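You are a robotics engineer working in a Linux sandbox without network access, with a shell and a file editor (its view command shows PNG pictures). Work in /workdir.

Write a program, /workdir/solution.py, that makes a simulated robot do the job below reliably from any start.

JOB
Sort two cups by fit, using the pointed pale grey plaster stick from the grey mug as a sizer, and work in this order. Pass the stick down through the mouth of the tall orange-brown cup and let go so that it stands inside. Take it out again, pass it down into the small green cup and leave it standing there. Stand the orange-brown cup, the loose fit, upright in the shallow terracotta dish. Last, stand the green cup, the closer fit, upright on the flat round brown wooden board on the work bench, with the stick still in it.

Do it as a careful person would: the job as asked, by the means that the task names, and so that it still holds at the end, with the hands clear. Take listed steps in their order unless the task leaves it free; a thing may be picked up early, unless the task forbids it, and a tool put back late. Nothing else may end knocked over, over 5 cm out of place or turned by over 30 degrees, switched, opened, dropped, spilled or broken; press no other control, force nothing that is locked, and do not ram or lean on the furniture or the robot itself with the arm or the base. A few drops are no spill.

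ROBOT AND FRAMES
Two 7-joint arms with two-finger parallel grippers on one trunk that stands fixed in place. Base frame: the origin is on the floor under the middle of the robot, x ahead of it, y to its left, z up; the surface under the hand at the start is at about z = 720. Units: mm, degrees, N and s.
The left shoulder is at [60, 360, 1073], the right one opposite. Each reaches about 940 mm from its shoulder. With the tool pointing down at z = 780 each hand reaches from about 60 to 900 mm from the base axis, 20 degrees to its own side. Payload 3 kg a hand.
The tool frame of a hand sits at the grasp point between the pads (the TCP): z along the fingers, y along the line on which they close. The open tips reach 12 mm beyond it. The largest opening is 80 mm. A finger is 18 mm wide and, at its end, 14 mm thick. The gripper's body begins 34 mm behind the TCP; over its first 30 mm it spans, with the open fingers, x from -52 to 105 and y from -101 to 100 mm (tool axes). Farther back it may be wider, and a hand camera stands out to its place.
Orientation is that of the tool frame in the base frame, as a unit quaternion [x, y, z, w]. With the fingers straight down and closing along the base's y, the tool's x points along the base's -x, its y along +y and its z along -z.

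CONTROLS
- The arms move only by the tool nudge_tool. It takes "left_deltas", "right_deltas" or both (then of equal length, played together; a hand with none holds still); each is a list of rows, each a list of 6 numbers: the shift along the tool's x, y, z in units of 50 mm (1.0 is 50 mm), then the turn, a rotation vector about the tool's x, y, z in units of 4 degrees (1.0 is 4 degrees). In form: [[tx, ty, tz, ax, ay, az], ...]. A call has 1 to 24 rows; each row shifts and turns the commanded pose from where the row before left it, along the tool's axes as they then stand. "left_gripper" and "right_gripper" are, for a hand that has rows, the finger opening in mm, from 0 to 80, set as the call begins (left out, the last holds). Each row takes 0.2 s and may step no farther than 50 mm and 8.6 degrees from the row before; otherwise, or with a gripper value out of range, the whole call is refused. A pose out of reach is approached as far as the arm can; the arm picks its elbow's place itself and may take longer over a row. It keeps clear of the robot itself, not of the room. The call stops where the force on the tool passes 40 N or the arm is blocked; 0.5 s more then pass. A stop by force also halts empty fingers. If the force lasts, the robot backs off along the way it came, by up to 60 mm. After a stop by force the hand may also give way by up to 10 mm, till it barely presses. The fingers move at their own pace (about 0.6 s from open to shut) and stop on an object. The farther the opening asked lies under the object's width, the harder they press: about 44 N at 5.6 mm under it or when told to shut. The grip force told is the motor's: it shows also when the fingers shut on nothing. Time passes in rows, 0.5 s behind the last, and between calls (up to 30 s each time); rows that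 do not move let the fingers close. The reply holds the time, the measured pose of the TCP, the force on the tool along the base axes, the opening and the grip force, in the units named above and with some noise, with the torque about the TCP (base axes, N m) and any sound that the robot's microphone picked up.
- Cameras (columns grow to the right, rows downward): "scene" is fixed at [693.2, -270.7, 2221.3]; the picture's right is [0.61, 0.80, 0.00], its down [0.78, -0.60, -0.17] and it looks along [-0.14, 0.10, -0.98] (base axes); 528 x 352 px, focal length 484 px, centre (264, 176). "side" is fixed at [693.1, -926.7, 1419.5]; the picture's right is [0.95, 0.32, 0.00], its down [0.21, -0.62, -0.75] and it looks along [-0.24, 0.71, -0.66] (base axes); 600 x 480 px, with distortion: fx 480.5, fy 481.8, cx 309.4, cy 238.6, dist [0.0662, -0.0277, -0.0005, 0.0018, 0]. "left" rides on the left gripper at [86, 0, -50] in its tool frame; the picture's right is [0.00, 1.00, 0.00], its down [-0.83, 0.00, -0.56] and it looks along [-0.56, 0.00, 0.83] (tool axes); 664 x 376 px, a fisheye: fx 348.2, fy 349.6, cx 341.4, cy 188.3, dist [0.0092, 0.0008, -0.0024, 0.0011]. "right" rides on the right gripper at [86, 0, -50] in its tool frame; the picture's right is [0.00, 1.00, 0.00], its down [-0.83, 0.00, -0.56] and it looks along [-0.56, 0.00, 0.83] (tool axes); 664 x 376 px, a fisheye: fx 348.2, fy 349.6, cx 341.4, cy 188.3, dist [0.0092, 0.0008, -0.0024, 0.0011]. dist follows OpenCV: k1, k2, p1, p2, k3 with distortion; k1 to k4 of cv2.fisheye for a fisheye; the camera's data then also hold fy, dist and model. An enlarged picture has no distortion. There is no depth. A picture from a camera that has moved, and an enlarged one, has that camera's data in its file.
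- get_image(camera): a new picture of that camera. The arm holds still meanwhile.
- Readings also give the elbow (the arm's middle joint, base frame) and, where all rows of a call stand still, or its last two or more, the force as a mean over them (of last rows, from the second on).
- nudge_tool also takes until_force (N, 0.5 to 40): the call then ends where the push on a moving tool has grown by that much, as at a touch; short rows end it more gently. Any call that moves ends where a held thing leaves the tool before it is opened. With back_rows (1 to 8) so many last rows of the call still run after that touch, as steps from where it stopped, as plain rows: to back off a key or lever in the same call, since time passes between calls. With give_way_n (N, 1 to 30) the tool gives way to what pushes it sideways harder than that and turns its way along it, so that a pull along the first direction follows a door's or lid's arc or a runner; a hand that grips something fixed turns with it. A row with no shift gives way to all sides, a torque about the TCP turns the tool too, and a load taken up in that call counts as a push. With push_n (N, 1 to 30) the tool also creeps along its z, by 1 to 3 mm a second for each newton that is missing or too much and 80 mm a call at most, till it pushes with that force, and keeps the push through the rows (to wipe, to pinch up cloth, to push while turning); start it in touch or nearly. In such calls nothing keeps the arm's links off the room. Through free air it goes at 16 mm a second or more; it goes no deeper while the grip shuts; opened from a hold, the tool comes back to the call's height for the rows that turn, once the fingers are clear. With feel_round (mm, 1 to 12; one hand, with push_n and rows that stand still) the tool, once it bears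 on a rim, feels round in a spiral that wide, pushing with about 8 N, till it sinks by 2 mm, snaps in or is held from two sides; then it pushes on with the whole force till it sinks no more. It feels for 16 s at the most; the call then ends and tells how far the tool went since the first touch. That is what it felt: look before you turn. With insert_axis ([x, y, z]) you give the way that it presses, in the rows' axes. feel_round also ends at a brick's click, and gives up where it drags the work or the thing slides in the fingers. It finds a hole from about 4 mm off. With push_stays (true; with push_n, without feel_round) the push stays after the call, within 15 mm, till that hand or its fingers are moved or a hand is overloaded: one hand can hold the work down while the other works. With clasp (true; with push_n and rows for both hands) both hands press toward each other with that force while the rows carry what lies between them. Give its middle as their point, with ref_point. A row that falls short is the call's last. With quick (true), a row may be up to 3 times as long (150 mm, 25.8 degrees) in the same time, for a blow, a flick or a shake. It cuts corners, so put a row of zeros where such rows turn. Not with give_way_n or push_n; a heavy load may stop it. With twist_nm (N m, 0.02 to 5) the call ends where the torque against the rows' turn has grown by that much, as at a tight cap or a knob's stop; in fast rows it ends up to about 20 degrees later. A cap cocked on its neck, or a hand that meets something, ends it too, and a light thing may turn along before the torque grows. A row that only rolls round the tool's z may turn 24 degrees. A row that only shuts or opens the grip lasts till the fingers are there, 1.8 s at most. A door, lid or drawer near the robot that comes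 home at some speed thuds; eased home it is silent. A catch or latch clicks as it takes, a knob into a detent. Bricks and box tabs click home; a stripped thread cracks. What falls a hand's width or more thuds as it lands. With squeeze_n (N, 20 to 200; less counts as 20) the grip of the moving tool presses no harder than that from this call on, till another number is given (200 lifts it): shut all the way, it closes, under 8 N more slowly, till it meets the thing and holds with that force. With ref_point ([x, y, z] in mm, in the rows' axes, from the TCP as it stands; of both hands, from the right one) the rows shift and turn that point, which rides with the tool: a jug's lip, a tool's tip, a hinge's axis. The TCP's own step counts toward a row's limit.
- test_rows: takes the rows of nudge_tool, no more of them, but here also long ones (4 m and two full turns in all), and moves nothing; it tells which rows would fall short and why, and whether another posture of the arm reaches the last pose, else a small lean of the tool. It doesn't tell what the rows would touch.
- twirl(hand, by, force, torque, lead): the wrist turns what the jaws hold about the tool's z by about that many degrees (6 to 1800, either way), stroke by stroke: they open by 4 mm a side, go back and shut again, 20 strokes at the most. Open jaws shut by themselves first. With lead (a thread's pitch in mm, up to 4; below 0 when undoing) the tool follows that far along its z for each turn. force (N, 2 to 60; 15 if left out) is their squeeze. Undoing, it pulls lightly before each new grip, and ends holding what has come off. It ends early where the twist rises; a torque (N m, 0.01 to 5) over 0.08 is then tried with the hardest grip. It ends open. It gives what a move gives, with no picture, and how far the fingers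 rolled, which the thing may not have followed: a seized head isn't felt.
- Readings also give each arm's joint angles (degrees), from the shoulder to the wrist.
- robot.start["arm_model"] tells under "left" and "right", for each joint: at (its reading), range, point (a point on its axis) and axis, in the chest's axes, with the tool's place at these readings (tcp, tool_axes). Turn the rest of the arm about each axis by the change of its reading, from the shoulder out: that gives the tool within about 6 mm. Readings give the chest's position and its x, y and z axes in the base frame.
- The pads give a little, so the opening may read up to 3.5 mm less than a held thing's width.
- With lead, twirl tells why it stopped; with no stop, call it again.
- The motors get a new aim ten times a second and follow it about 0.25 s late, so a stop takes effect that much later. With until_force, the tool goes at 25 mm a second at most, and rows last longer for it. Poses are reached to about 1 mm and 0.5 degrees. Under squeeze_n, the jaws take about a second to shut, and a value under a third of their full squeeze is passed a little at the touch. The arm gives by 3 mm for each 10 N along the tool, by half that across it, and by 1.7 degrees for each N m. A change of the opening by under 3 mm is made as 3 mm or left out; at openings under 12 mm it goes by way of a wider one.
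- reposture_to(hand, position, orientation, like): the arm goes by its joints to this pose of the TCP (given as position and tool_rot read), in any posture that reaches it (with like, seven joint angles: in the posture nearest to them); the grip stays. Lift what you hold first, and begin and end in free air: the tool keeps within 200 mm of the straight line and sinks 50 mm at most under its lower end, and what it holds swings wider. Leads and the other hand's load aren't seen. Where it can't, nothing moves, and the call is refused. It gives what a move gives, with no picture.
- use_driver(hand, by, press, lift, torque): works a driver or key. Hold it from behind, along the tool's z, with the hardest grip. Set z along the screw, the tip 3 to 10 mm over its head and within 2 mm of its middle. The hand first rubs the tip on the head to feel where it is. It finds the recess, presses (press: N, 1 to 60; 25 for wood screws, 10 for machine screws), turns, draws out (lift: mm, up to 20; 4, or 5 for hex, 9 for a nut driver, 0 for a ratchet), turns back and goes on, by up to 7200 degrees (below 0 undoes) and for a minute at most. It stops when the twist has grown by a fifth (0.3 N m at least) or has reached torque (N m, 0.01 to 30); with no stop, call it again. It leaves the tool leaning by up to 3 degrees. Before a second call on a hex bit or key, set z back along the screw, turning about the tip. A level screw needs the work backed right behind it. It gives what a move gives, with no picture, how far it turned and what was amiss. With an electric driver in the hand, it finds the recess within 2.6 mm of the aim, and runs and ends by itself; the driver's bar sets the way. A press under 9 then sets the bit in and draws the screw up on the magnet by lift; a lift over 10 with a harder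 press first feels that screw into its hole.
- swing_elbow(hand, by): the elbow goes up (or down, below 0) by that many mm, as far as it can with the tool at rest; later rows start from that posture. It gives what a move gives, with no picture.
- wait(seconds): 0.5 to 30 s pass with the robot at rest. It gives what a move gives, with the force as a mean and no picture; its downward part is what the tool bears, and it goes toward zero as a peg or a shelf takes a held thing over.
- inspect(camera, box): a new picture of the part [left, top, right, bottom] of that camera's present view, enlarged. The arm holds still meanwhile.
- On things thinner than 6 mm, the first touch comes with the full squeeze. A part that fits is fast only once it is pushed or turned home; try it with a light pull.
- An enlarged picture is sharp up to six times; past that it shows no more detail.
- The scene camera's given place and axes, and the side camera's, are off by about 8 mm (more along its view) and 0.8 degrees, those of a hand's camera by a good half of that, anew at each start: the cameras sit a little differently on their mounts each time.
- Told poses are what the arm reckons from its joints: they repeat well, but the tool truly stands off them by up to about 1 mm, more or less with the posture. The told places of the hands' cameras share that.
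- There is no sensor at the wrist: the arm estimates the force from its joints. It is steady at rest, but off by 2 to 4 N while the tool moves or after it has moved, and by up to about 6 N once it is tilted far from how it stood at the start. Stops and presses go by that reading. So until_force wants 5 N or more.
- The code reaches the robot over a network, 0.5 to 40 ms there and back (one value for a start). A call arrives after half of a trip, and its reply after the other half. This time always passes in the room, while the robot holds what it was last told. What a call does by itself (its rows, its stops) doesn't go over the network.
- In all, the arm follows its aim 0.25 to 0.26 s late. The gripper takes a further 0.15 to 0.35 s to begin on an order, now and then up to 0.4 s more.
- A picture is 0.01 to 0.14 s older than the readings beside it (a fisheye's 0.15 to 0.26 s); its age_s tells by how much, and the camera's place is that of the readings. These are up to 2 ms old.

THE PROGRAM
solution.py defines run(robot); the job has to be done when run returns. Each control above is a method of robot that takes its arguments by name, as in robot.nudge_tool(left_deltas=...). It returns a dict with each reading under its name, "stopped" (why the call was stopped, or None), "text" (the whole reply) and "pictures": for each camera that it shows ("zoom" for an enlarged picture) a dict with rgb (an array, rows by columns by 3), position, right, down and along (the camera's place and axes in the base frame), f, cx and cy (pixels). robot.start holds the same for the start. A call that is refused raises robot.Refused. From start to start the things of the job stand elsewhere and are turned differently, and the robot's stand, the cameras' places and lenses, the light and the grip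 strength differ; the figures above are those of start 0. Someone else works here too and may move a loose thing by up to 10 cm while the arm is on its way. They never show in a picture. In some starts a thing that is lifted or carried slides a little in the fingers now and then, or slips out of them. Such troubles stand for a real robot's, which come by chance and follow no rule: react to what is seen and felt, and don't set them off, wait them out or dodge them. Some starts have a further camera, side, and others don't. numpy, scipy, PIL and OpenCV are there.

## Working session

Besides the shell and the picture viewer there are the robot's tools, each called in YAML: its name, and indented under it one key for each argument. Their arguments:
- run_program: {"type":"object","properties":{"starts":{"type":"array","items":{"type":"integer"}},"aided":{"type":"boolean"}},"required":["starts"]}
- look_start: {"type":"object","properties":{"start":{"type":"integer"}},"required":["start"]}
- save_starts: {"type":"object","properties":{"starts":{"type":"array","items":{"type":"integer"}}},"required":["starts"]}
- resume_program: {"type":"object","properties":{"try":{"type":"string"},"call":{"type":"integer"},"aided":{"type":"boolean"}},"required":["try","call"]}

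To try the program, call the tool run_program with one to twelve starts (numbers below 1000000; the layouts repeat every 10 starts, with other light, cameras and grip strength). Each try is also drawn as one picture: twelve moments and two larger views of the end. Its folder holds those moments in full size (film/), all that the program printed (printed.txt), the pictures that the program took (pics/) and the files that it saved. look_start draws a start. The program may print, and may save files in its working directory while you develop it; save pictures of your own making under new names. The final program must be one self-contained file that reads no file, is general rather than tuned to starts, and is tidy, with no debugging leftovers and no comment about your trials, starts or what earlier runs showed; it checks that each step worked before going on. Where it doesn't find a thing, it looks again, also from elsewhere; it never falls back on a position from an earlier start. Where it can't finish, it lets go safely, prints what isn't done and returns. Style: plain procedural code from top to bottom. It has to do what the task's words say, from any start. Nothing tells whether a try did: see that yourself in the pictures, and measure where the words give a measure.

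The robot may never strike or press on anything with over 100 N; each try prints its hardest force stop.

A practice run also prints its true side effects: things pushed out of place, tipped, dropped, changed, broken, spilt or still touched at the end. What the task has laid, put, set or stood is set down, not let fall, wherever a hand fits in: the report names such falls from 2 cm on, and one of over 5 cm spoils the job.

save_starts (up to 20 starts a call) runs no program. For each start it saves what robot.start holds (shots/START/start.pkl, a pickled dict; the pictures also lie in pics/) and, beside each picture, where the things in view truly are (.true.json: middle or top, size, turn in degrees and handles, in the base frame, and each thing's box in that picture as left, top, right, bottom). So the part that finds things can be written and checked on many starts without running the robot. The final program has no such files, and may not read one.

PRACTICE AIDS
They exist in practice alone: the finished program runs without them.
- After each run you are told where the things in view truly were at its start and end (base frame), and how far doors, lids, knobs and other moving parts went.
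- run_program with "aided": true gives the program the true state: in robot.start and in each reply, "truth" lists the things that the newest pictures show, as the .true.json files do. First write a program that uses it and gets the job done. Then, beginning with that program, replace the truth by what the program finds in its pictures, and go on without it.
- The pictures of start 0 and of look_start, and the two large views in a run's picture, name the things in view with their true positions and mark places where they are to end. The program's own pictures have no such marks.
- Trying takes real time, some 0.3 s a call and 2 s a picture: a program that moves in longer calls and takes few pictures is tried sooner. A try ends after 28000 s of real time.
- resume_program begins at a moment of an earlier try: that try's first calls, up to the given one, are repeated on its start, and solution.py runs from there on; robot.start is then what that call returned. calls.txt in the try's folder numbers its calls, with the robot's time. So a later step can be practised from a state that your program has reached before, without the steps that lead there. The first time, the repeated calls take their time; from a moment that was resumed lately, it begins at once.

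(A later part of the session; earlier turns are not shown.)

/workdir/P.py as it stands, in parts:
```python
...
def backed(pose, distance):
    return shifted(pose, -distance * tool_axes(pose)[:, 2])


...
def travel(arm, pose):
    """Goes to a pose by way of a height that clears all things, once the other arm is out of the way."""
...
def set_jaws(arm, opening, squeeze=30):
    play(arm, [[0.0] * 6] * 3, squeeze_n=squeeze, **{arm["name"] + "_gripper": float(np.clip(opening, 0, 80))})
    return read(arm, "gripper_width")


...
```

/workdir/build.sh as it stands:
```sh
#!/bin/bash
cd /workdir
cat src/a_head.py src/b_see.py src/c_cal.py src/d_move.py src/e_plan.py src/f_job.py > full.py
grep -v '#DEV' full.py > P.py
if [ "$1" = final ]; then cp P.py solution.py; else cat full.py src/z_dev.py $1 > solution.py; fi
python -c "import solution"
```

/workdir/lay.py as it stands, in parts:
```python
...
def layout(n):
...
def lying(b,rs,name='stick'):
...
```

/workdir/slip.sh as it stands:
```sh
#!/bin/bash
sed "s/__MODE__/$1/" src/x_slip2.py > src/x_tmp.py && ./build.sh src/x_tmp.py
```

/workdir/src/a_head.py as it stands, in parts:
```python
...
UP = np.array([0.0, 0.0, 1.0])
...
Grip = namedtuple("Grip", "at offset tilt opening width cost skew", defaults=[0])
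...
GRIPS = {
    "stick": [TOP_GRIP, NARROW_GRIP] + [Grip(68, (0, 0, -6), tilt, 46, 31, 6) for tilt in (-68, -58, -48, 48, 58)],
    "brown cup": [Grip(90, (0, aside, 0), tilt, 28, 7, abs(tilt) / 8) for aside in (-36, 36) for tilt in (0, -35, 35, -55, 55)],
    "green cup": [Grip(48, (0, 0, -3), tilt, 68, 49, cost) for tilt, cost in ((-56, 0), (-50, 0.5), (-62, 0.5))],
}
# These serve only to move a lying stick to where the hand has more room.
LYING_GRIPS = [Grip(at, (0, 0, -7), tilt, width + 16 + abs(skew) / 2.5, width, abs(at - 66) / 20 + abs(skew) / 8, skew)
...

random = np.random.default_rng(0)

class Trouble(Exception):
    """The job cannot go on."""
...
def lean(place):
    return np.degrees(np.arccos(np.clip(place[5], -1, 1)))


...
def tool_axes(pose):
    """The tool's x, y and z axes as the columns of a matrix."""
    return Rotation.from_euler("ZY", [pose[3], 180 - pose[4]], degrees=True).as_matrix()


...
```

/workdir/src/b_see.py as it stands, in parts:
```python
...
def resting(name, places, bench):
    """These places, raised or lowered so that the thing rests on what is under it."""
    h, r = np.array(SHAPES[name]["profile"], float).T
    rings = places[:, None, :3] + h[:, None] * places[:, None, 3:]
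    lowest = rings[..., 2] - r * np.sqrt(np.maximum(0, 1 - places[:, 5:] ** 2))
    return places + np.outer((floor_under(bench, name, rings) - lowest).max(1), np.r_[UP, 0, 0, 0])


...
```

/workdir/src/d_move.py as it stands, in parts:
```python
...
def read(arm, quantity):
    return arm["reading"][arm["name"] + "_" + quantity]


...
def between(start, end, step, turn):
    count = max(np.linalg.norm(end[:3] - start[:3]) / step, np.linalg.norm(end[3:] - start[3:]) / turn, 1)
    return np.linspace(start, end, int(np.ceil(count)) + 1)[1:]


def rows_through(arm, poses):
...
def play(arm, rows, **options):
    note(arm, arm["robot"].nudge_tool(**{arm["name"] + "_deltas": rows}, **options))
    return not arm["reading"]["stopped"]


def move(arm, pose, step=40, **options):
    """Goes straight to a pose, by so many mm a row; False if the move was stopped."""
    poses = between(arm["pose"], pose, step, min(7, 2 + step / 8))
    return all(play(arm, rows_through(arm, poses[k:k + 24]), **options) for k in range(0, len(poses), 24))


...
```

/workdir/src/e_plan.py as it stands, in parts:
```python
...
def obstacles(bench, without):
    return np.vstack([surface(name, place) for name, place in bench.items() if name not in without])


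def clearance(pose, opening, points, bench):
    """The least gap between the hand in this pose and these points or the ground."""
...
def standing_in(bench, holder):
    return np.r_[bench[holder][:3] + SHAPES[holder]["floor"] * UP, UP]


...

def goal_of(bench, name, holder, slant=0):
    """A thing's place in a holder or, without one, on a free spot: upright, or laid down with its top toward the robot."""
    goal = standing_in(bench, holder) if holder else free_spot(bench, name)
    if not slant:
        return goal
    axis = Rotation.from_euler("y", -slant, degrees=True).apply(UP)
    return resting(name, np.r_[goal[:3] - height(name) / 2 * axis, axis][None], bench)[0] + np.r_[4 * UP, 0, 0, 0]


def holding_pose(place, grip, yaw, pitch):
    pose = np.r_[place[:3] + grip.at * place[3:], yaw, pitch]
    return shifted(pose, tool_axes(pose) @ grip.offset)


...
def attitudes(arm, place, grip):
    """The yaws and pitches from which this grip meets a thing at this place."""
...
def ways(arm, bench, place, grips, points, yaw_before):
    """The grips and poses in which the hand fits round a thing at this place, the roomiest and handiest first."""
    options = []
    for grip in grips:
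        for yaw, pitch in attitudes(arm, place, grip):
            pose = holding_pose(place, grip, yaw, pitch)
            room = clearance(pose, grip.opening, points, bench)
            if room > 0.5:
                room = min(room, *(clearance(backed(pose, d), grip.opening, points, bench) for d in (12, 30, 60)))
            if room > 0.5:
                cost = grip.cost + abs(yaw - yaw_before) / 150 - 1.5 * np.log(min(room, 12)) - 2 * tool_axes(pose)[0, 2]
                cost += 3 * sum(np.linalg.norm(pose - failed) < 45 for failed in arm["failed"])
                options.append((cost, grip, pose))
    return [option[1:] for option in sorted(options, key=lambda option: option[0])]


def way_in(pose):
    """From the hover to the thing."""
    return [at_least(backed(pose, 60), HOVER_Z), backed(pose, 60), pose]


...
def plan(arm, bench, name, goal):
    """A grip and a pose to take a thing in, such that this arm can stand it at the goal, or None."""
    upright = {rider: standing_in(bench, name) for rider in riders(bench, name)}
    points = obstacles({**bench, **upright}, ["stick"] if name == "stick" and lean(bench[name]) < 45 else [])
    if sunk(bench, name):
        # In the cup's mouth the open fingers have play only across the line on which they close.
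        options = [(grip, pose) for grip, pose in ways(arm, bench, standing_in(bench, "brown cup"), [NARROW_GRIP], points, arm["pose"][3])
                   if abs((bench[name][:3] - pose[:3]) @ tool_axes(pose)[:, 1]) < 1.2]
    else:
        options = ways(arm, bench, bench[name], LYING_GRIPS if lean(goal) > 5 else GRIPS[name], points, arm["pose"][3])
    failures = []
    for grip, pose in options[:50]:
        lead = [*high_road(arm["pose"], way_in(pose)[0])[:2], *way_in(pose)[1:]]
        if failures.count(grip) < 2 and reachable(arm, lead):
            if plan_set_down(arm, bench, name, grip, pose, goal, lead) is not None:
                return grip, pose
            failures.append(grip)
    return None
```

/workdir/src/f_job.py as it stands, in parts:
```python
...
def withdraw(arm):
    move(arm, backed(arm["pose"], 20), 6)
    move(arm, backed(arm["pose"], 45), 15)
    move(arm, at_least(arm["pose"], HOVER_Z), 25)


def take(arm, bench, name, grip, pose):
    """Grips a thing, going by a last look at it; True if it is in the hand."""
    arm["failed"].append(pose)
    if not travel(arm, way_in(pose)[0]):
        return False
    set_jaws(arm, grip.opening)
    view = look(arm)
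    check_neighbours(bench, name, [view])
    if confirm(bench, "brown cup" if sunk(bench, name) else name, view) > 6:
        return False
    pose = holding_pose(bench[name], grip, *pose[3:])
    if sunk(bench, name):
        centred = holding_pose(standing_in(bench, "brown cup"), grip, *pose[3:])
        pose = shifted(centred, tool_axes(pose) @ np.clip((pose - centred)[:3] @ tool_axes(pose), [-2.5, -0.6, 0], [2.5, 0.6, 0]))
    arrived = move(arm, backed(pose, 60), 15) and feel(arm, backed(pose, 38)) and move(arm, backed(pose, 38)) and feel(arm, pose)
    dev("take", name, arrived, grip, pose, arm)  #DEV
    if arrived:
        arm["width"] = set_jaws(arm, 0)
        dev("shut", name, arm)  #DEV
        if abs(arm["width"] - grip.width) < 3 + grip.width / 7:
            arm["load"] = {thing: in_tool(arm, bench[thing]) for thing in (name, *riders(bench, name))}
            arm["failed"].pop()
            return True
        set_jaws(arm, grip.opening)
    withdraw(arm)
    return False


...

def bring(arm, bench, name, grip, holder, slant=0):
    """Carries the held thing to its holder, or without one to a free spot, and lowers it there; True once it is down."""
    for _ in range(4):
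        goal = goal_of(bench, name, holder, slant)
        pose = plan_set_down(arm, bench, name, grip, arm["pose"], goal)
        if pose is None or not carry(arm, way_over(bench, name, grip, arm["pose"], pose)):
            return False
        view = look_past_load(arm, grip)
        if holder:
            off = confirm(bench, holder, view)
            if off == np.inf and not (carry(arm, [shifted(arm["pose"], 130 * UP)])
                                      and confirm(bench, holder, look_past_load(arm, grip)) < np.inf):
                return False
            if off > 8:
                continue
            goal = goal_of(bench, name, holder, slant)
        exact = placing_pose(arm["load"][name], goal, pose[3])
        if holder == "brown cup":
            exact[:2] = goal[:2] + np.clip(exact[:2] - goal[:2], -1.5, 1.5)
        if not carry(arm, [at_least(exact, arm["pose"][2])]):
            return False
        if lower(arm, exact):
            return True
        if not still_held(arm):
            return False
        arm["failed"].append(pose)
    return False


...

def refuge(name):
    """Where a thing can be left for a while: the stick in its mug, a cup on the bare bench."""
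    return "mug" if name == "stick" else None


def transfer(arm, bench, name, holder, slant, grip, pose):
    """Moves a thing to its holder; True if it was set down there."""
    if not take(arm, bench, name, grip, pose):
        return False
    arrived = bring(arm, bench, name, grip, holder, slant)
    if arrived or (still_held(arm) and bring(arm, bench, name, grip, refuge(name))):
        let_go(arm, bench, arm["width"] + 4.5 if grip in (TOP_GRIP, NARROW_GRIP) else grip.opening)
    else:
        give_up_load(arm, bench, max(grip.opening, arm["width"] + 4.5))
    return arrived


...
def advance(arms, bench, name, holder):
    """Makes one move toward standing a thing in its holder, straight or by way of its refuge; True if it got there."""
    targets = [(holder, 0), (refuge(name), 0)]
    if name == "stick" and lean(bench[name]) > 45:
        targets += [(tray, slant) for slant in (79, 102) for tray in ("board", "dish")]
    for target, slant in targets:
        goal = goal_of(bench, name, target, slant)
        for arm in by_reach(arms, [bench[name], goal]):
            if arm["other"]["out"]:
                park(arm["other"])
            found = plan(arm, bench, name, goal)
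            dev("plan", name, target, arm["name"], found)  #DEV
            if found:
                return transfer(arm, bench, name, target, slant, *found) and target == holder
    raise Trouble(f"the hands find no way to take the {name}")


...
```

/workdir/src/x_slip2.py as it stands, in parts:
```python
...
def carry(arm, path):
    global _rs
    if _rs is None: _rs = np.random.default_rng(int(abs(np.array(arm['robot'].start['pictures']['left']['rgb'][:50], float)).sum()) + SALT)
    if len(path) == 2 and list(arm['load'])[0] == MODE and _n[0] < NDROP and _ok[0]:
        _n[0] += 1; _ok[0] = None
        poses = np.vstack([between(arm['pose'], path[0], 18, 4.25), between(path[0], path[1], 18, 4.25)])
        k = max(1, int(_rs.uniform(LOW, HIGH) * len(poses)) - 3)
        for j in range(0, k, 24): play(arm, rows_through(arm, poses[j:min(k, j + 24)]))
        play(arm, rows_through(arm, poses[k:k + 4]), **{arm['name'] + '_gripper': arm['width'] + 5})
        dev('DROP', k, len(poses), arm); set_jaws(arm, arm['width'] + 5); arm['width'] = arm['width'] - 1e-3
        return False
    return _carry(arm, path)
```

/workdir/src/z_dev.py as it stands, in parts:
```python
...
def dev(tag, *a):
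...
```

```bash
cd /workdir && python - <<'EOF'
def sub(path, old, new):
    s = open(path).read()
    assert s.count(old) == 1, (path, old, s.count(old))
    open(path, 'w').write(s.replace(old, new))
s=open('src/a_head.py').read()
a=s.index('# These serve only'); b=s.index('random = np.random')
s=s[:a]+'''# These serve only to move a lying thing to where the hand has more room.
LYING_GRIPS = {
    "stick": [Grip(at, (0, 0, -7), tilt, width + 16 + abs(skew) / 2.5, width, abs(at - 66) / 20 + abs(skew) / 8, skew)
              for at, width in ((20, 13), (38, 16), (66, 31), (84, 26))
              for tilt in range(-150, 151, 15) for skew in (0, -20, 20, -40, 40)],
    "brown cup": [Grip(at, (0, 0, -7), tilt, 80, 75, abs(at - 30) / 10) for at in (15, 30, 45) for tilt in (-90, 90)],
    "green cup": [Grip(at, (0, 0, -5), tilt, 70, 49, 0) for at in (22, 36, 50) for tilt in range(-130, 131, 20)],
}
# Where a thing can be left for a while, as (holder or None for the bare bench, slant): first its refuge, then lying.
STOPOVERS = {
    "stick": [("mug", 0), ("board", 79), ("dish", 79), ("board", 102), ("dish", 102)],
    "brown cup": [(None, 0), (None, 89)],
    "green cup": [(None, 0), (None, 90)],
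}

'''+s[b:]
s=s.replace('for tilt in (0, -35, 35, -55, 55)]','for tilt in (0, -35, 35, -45, 45, -55, 55)]')
open('src/a_head.py','w').write(s)
sub('src/e_plan.py','LYING_GRIPS if lean(goal) > 5 else GRIPS[name]','(LYING_GRIPS if lean(goal) > 5 else GRIPS)[name]')
f='src/f_job.py'
sub(f,'''def refuge(name):
    """Where a thing can be left for a while: the stick in its mug, a cup on the bare bench."""
    return "mug" if name == "stick" else None


''','')
sub(f,'bring(arm, bench, name, grip, refuge(name))','bring(arm, bench, name, grip, *STOPOVERS[name][0])')
sub(f,'grip, holder, slant=0):','grip, holder, slant):')
sub(f,'''    targets = [(holder, 0), (refuge(name), 0)]
    if name == "stick" and lean(bench[name]) > 45:
        targets += [(tray, slant) for slant in (79, 102) for tray in ("board", "dish")]
    for target, slant in targets:
''','''    stopovers = STOPOVERS[name] if lean(bench[name]) > 45 else STOPOVERS[name][:1]
    for target, slant in [(holder, 0), *stopovers]:
''')
sub(f,'straight or by way of its refuge','straight or by way of a stopover')
sub(f,' and target == holder',' and (target, slant) == (holder, 0)')
sub('src/e_plan.py','holder, slant=0):','holder, slant):')
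sub('src/d_move.py','''    poses = between(arm["pose"], pose, step, min(7, 2 + step / 8))
    return all(play(arm, rows_through(arm, poses[k:k + 24]), **options) for k in range(0, len(poses), 24))
''','''    for _ in range(8):
        poses = between(arm["pose"], pose, step, min(7, 2 + step / 8))
        if not play(arm, rows_through(arm, poses[:24]), **options):
            return False
        if len(poses) <= 24:
            return True
    return False
''')
sub('src/x_slip2.py','''        for j in range(0, k, 24): play(arm, rows_through(arm, poses[j:min(k, j + 24)]))
''','''        for j in range(0, k, 24):
            if not play(arm, rows_through(arm, poses[j:min(k, j + 24)])): dev('REAL SLIP', arm); return False
''')
EOF
./build.sh; cat > t17.py <<'EOF'
from lay import *
rs=np.random.default_rng(0)
arms=[dict(side=s,failed=[],pose=np.zeros(5)) for s in (1,-1)]
res=[]
for n in range(10):
    b=layout(n); b['stick']=standing_in(b,'green cup'); name='brown cup'
    def ok(b,grips,goal):
        pts=obstacles(b,[]); pts0=obstacles(b,[name]); arm=arms[1]
        for g,pose in ways(arm,b,b[name],grips,pts,0):
            if ways(arm,b,goal,[g],pts0,0): return g.tilt,round(pose[3]),round(clearance(pose,g.opening,pts,b),1)
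    for k in range(2):
        ax=Rotation.from_euler('ZY',[rs.uniform(0,360),88.6],degrees=True).apply(UP)
        b[name]=resting(name,np.r_[b['dish'][:3]-rs.uniform(35,55)*ax,ax][None],b)[0]
        F=goal_of(b,name,None,89); b2={**b,name:F-[0,0,4,0,0,0]}
        print(n,ok(b,GRIPS[name],standing_in(b,'dish')),ok(b,LYING_GRIPS[name],F),F[:3].round(),ok(b2,GRIPS[name],standing_in(b,'dish')))
EOF
python t17.py
```

```text
0 (35, -131, np.float64(1.0)) (-90, 49, np.float64(2.5)) [ 628. -286.  761.] (35, 180, np.float64(5.5))
0 None (90, 15, np.float64(2.5)) [ 552. -294.  761.] (35, 180, np.float64(5.5))
1 (35, -67, np.float64(2.8)) (90, -67, np.float64(2.5)) [ 601. -342.  761.] (35, 180, np.float64(5.5))
1 (35, -142, np.float64(2.7)) (-90, 38, np.float64(2.5)) [ 653. -348.  761.] (35, 180, np.float64(5.5))
2 (35, 196, np.float64(2.5)) (-90, 16, np.float64(2.5)) [ 718. -396.  761.] (35, 180, np.float64(5.5))
2 None (90, -66, np.float64(2.5)) [ 665. -395.  761.] (35, 180, np.float64(5.5))
3 None (90, -51, np.float64(2.4)) [ 592. -281.  761.] (35, 180, np.float64(5.5))
3 None (-90, 83, np.float64(2.5)) [ 619. -281.  761.] (35, 180, np.float64(5.5))
4 (35, -49, np.float64(2.6)) (90, -49, np.float64(2.4)) [ 665. -337.  761.] (35, 180, np.float64(5.5))
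4 (35, 108, np.float64(2.2)) (-90, -72, np.float64(2.5)) [ 691. -338.  761.] (35, 180, np.float64(5.5))
5 None (90, 10, np.float64(2.5)) [ 597. -290.  761.] (35, 180, np.float64(5.5))
5 (35, -119, np.float64(2.7)) (-90, 61, np.float64(2.4)) [ 646. -289.  761.] (35, 180, np.float64(5.5))
6 (35, -138, np.float64(1.8)) (-90, 42, np.float64(2.5)) [ 700. -309.  761.] (35, 180, np.float64(5.5))
6 (35, -1, np.float64(1.8)) (90, -1, np.float64(2.5)) [ 613. -306.  761.] (35, 180, np.float64(5.5))
7 (35, -113, np.float64(2.6)) (-90, 67, np.float64(2.5)) [ 626. -238.  761.] (35, 180, np.float64(5.5))
7 (35, -112, np.float64(1.8)) (-90, 68, np.float64(2.5)) [ 628. -238.  761.] (35, 180, np.float64(5.5))
8 (35, 49, np.float64(2.6)) (90, 49, np.float64(2.4)) [ 617. -241.  761.] (35, 180, np.float64(5.5))
8 (-45, 9, np.float64(1.6)) (-90, 9, np.float64(2.5)) [ 679. -250.  761.] (35, 180, np.float64(5.5))
9 (35, 175, np.float64(2.8)) (-90, -5, np.float64(2.5)) [ 706. -169.  761.] (35, 180, np.float64(5.5))
9 (35, -24, np.float64(1.7)) (90, -24, np.float64(2.4)) [ 623. -165.  761.] (35, 180, np.float64(5.5))
```

```bash
cd /workdir && python - <<'EOF'
def sub(path, old, new):
    s = open(path).read()
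    assert s.count(old) == 1, (path, old, s.count(old))
    open(path, 'w').write(s.replace(old, new))
f='src/e_plan.py'
sub(f,'''    options = []
    for grip in grips:
        for yaw, pitch in attitudes(arm, place, grip):
            pose = holding_pose(place, grip, yaw, pitch)
            room = clearance(pose, grip.opening, points, bench)
            if room > 0.5:
                room = min(room, *(clearance(backed(pose, d), grip.opening, points, bench) for d in (12, 30, 60)))
            if room > 0.5:
                cost = grip.cost + abs(yaw - yaw_before) / 150 - 1.5 * np.log(min(room, 12)) - 2 * tool_axes(pose)[0, 2]
                cost += 3 * sum(np.linalg.norm(pose - failed) < 45 for failed in arm["failed"])
                options.append((cost, grip, pose))
''','''    options = []
    least = 2 if lean(place) > 45 else 0.5
    for grip in grips:
        for yaw, pitch in attitudes(arm, place, grip):
            pose = holding_pose(place, grip, yaw, pitch)
            if any(np.linalg.norm(pose - failed) < 25 for failed in arm["failed"]):
                continue
            room = clearance(pose, grip.opening, points, bench)
            if room > least:
                room = min(room, *(clearance(backed(pose, d), grip.opening, points, bench) for d in (12, 30, 60)))
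            if room > least:
                cost = grip.cost + abs(yaw - yaw_before) / 150 - 1.5 * np.log(min(room, 12)) - 2 * tool_axes(pose)[0, 2]
                options.append((cost, grip, pose))
''')
f='src/f_job.py'
sub(f,'''    arm["failed"].append(pose)
    if not travel(arm, way_in(pose)[0]):
        return False
''','''    if not travel(arm, way_in(pose)[0]):
        arm["failed"].append(pose)
        return False
''')
sub(f,'''            arm["failed"].pop()
''','')
sub(f,'''        set_jaws(arm, grip.opening)
    withdraw(arm)
''','''        set_jaws(arm, grip.opening)
    arm["failed"].append(pose)
    withdraw(arm)
''')
sub(f,'''    raise Trouble(f"the hands find no way to take the {name}")
''','''    if not any(arm["failed"] for arm in arms):
        raise Trouble(f"the hands find no way to take the {name}")
    for arm in arms:
        arm["failed"].clear()
    return False
''')
EOF
./slip.sh "'brown cup', 3, 0, 0.4, 0.85"
```

```text
(no output)
```

run_program:
  starts: [30,35,39,34]
  aided: true

```text
start 30: the program ran to its end; ended at 165 s after 127 calls; force stops 0; side effects: none; picture: runs/025_start30/film.png
truly, at the start (base frame, mm): plaster stopper middle [530.0, -100.0, 782.0], turned -90.0 degrees; brown bisque cup middle [483.0, -214.0, 769.0], turned -173.0 degrees; green cup middle [431.0, -9.0, 751.0], turned -175.0 degrees; terracotta dish middle [563.0, -469.0, 740.0], turned 7.0 degrees; round bat middle [573.0, 216.0, 724.0], turned 97.0 degrees; water pail middle [778.0, 308.0, 907.0], turned -90.0 degrees; grey mug middle [549.0, -100.0, 749.0], turned 0.0 degrees; small porcelain lump middle [850.0, 51.0, 750.0]; throwing sponge middle [730.0, -90.0, 732.0]; rubber kidney rib middle [729.0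, -332.0, 723.0], turned -110.0 degrees
truly, at the end (base frame, mm): plaster stopper middle [530.0, -100.0, 782.0], turned -90.0 degrees; brown bisque cup middle [563.0, -470.0, 776.0], turned -172.0 degrees; green cup middle [431.0, -9.0, 751.0], turned -175.0 degrees; terracotta dish middle [563.0, -469.0, 740.0], turned 7.0 degrees; round bat middle [573.0, 216.0, 724.0], turned 97.0 degrees
truly, parts that move: wheel speed knob turns from 0 (shut) to 200 (open) degrees: 0 at the start, 0 to 0 on the way, 0 at the end; wheel direction switch turns from 14 (shut) to -14 (open) degrees: 14 at the start, 14 to 14 on the way, 14 at the end; wheel power switch turns from 14 (shut) to -14 (open) degrees: 14 at the start, 14 to 14 on the way, 14 at the end; banding wheel head turns from 0 (shut) to 360 (open) degrees: -0 at the start, -0 to -0 on the way, -0 at the end; mister trigger turns from 0 (shut) to 20 (open) degrees: -0 at the start, -0 to -0 on the way, -0 at the end
Done: the brown cup stands in the dish, the green cup with the stick on the board.

start 35: the program ran to its end; ended at 240 s after 175 calls; force stops 0; side effects: none; picture: runs/025_start35/film.png
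truly, at the start (base frame, mm): plaster stopper middle [580.0, -50.0, 782.0], turned -90.0 degrees; brown bisque cup middle [561.0, -291.0, 769.0], turned 41.0 degrees; green cup middle [500.0, -26.0, 751.0], turned -94.0 degrees; terracotta dish middle [579.0, -472.0, 740.0], turned 97.0 degrees; round bat middle [679.0, 167.0, 724.0], turned 120.0 degrees; grey mug middle [599.0, -50.0, 749.0], turned 0.0 degrees; water pail middle [829.0, 358.0, 907.0], turned -90.0 degrees; throwing sponge middle [780.0, -40.0, 732.0]; small porcelain lump middle [900.0, 101.0, 750.0]
truly, at the end (base frame, mm): plaster stopper middle [580.0, -50.0, 782.0], turned -90.0 degrees; brown bisque cup middle [589.0, -469.0, 776.0], turned 140.0 degrees; green cup middle [500.0, -26.0, 751.0], turned -94.0 degrees; terracotta dish middle [579.0, -473.0, 740.0], turned 97.0 degrees; round bat middle [679.0, 167.0, 724.0], turned 120.0 degrees
truly, parts that move: wheel speed knob turns from 0 (shut) to 200 (open) degrees: 0 at the start, 0 to 0 on the way, 0 at the end; wheel direction switch turns from 14 (shut) to -14 (open) degrees: 14 at the start, 14 to 14 on the way, 14 at the end; wheel power switch turns from 14 (shut) to -14 (open) degrees: 14 at the start, 14 to 14 on the way, 14 at the end; banding wheel head turns from 0 (shut) to 360 (open) degrees: -0 at the start, -0 to -0 on the way, -0 at the end; mister trigger turns from 0 (shut) to 20 (open) degrees: -0 at the start, -0 to -0 on the way, -0 at the end
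Done: the brown cup stands in the dish, the green cup with the stick on the board.

start 39: the program ran to its end; ended at 284 s after 210 calls; force stops 0; side effects: none; picture: runs/025_start39/film.png
truly, at the start (base frame, mm): plaster stopper middle [630.0, -50.0, 782.0], turned -90.0 degrees; brown bisque cup middle [568.0, -162.0, 769.0], turned 133.0 degrees; green cup middle [558.0, 42.0, 751.0], turned 61.0 degrees; terracotta dish middle [604.0, -347.0, 740.0], turned -167.0 degrees; round bat middle [708.0, 380.0, 724.0], turned -75.0 degrees; water pail middle [878.0, 358.0, 907.0], turned -90.0 degrees; grey mug middle [649.0, -50.0, 749.0], turned 0.0 degrees; throwing sponge middle [830.0, -40.0, 732.0]
truly, at the end (base frame, mm): plaster stopper middle [630.0, -50.0, 782.0], turned -90.0 degrees; brown bisque cup middle [605.0, -347.0, 776.0], turned 59.0 degrees; green cup middle [558.0, 42.0, 751.0], turned 61.0 degrees; terracotta dish middle [604.0, -347.0, 740.0], turned -167.0 degrees; round bat middle [708.0, 380.0, 724.0], turned -75.0 degrees
truly, parts that move: wheel speed knob turns from 0 (shut) to 200 (open) degrees: 0 at the start, 0 to 0 on the way, 0 at the end; wheel direction switch turns from 14 (shut) to -14 (open) degrees: 14 at the start, 14 to 14 on the way, 14 at the end; wheel power switch turns from 14 (shut) to -14 (open) degrees: 14 at the start, 14 to 14 on the way, 14 at the end; banding wheel head turns from 0 (shut) to 360 (open) degrees: -0 at the start, -0 to -0 on the way, -0 at the end
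Done: the brown cup stands in the dish, the green cup with the stick on the board.

start 34: the program ran to its end; ended at 170 s after 125 calls; force stops 0; side effects: none; picture: runs/025_start34/film.png
truly, at the start (base frame, mm): plaster stopper middle [630.0, -50.0, 782.0], turned -90.0 degrees; brown bisque cup middle [576.0, -262.0, 769.0], turned 127.0 degrees; green cup middle [666.0, 32.0, 751.0], turned -10.0 degrees; terracotta dish middle [635.0, -521.0, 740.0], turned -33.0 degrees; round bat middle [648.0, 338.0, 724.0], turned 48.0 degrees; grey mug middle [649.0, -50.0, 749.0], turned 0.0 degrees; wooden modeling stick middle [795.0, -440.0, 724.0], turned -85.0 degrees
truly, at the end (base frame, mm): plaster stopper middle [630.0, -50.0, 782.0], turned -90.0 degrees; brown bisque cup middle [633.0, -518.0, 776.0], turned 106.0 degrees; green cup middle [666.0, 32.0, 751.0], turned -10.0 degrees; terracotta dish middle [635.0, -521.0, 740.0], turned -33.0 degrees; round bat middle [648.0, 338.0, 724.0], turned 48.0 degrees
truly, parts that move: wheel speed knob turns from 0 (shut) to 200 (open) degrees: 0 at the start, 0 to 0 on the way, 0 at the end; wheel direction switch turns from 14 (shut) to -14 (open) degrees: 14 at the start, 14 to 14 on the way, 14 at the end; wheel power switch turns from 14 (shut) to -14 (open) degrees: 14 at the start, 14 to 14 on the way, 14 at the end; banding wheel head turns from 0 (shut) to 360 (open) degrees: -0 at the start, -0 to -0 on the way, -0 at the end; mister trigger turns from 0 (shut) to 20 (open) degrees: -0 at the start, -0 to -0 on the way, -0 at the end
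Done: the brown cup stands in the dish, the green cup with the stick on the board.
```

```bash
cd /workdir && ls && wc -l src/*.py && cat build.sh slip.sh sh.sh
```

```text
P.py
ba.py
build.sh
cal14.pkl
colours.py
dev.py
full.py
geo.py
lay.py
lib_motion.py
mont.py
pics
runs
sh.sh
shots
show_truth.py
showlog.py
slip.sh
solution.py
src
st.py
start0
t1.py
t10.py
t11.py
t12.py
t13.py
t14.py
t15.py
t16.py
t17.py
t2.py
t3.py
t4.py
t5.py
t6.py
t7.py
t8.py
t9.py
v1.py
view
  180 src/a_head.py
  262 src/b_see.py
   54 src/c_cal.py
  292 src/d_move.py
  126 src/e_plan.py
  237 src/f_job.py
   32 src/x_collect.py
   47 src/x_pinch.py
   24 src/x_reach.py
   15 src/x_slip1.py
   33 src/x_slip2.py
   33 src/x_tmp.py
   56 src/z_dev.py
 1391 total
#!/bin/bash
cd /workdir
cat src/a_head.py src/b_see.py src/c_cal.py src/d_move.py src/e_plan.py src/f_job.py > full.py
grep -v '#DEV' full.py > P.py
if [ "$1" = final ]; then cp P.py solution.py; else cat full.py src/z_dev.py $1 > solution.py; fi
python -c "import solution"
#!/bin/bash
sed "s/__MODE__/$1/" src/x_slip2.py > src/x_tmp.py && ./build.sh src/x_tmp.py
#!/bin/bash
# short log
for f in "${@:2}"; do echo "== $f"; tail -n +$1 runs/$f/dev.txt | grep -v " None$" | sed -e 's/the force on the tool changed.*/TOUCH/' -e 's/  */ /g' -e 's/\[ /[/g' -e 's/ \]/]/g' | cut -c1-175; done
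```

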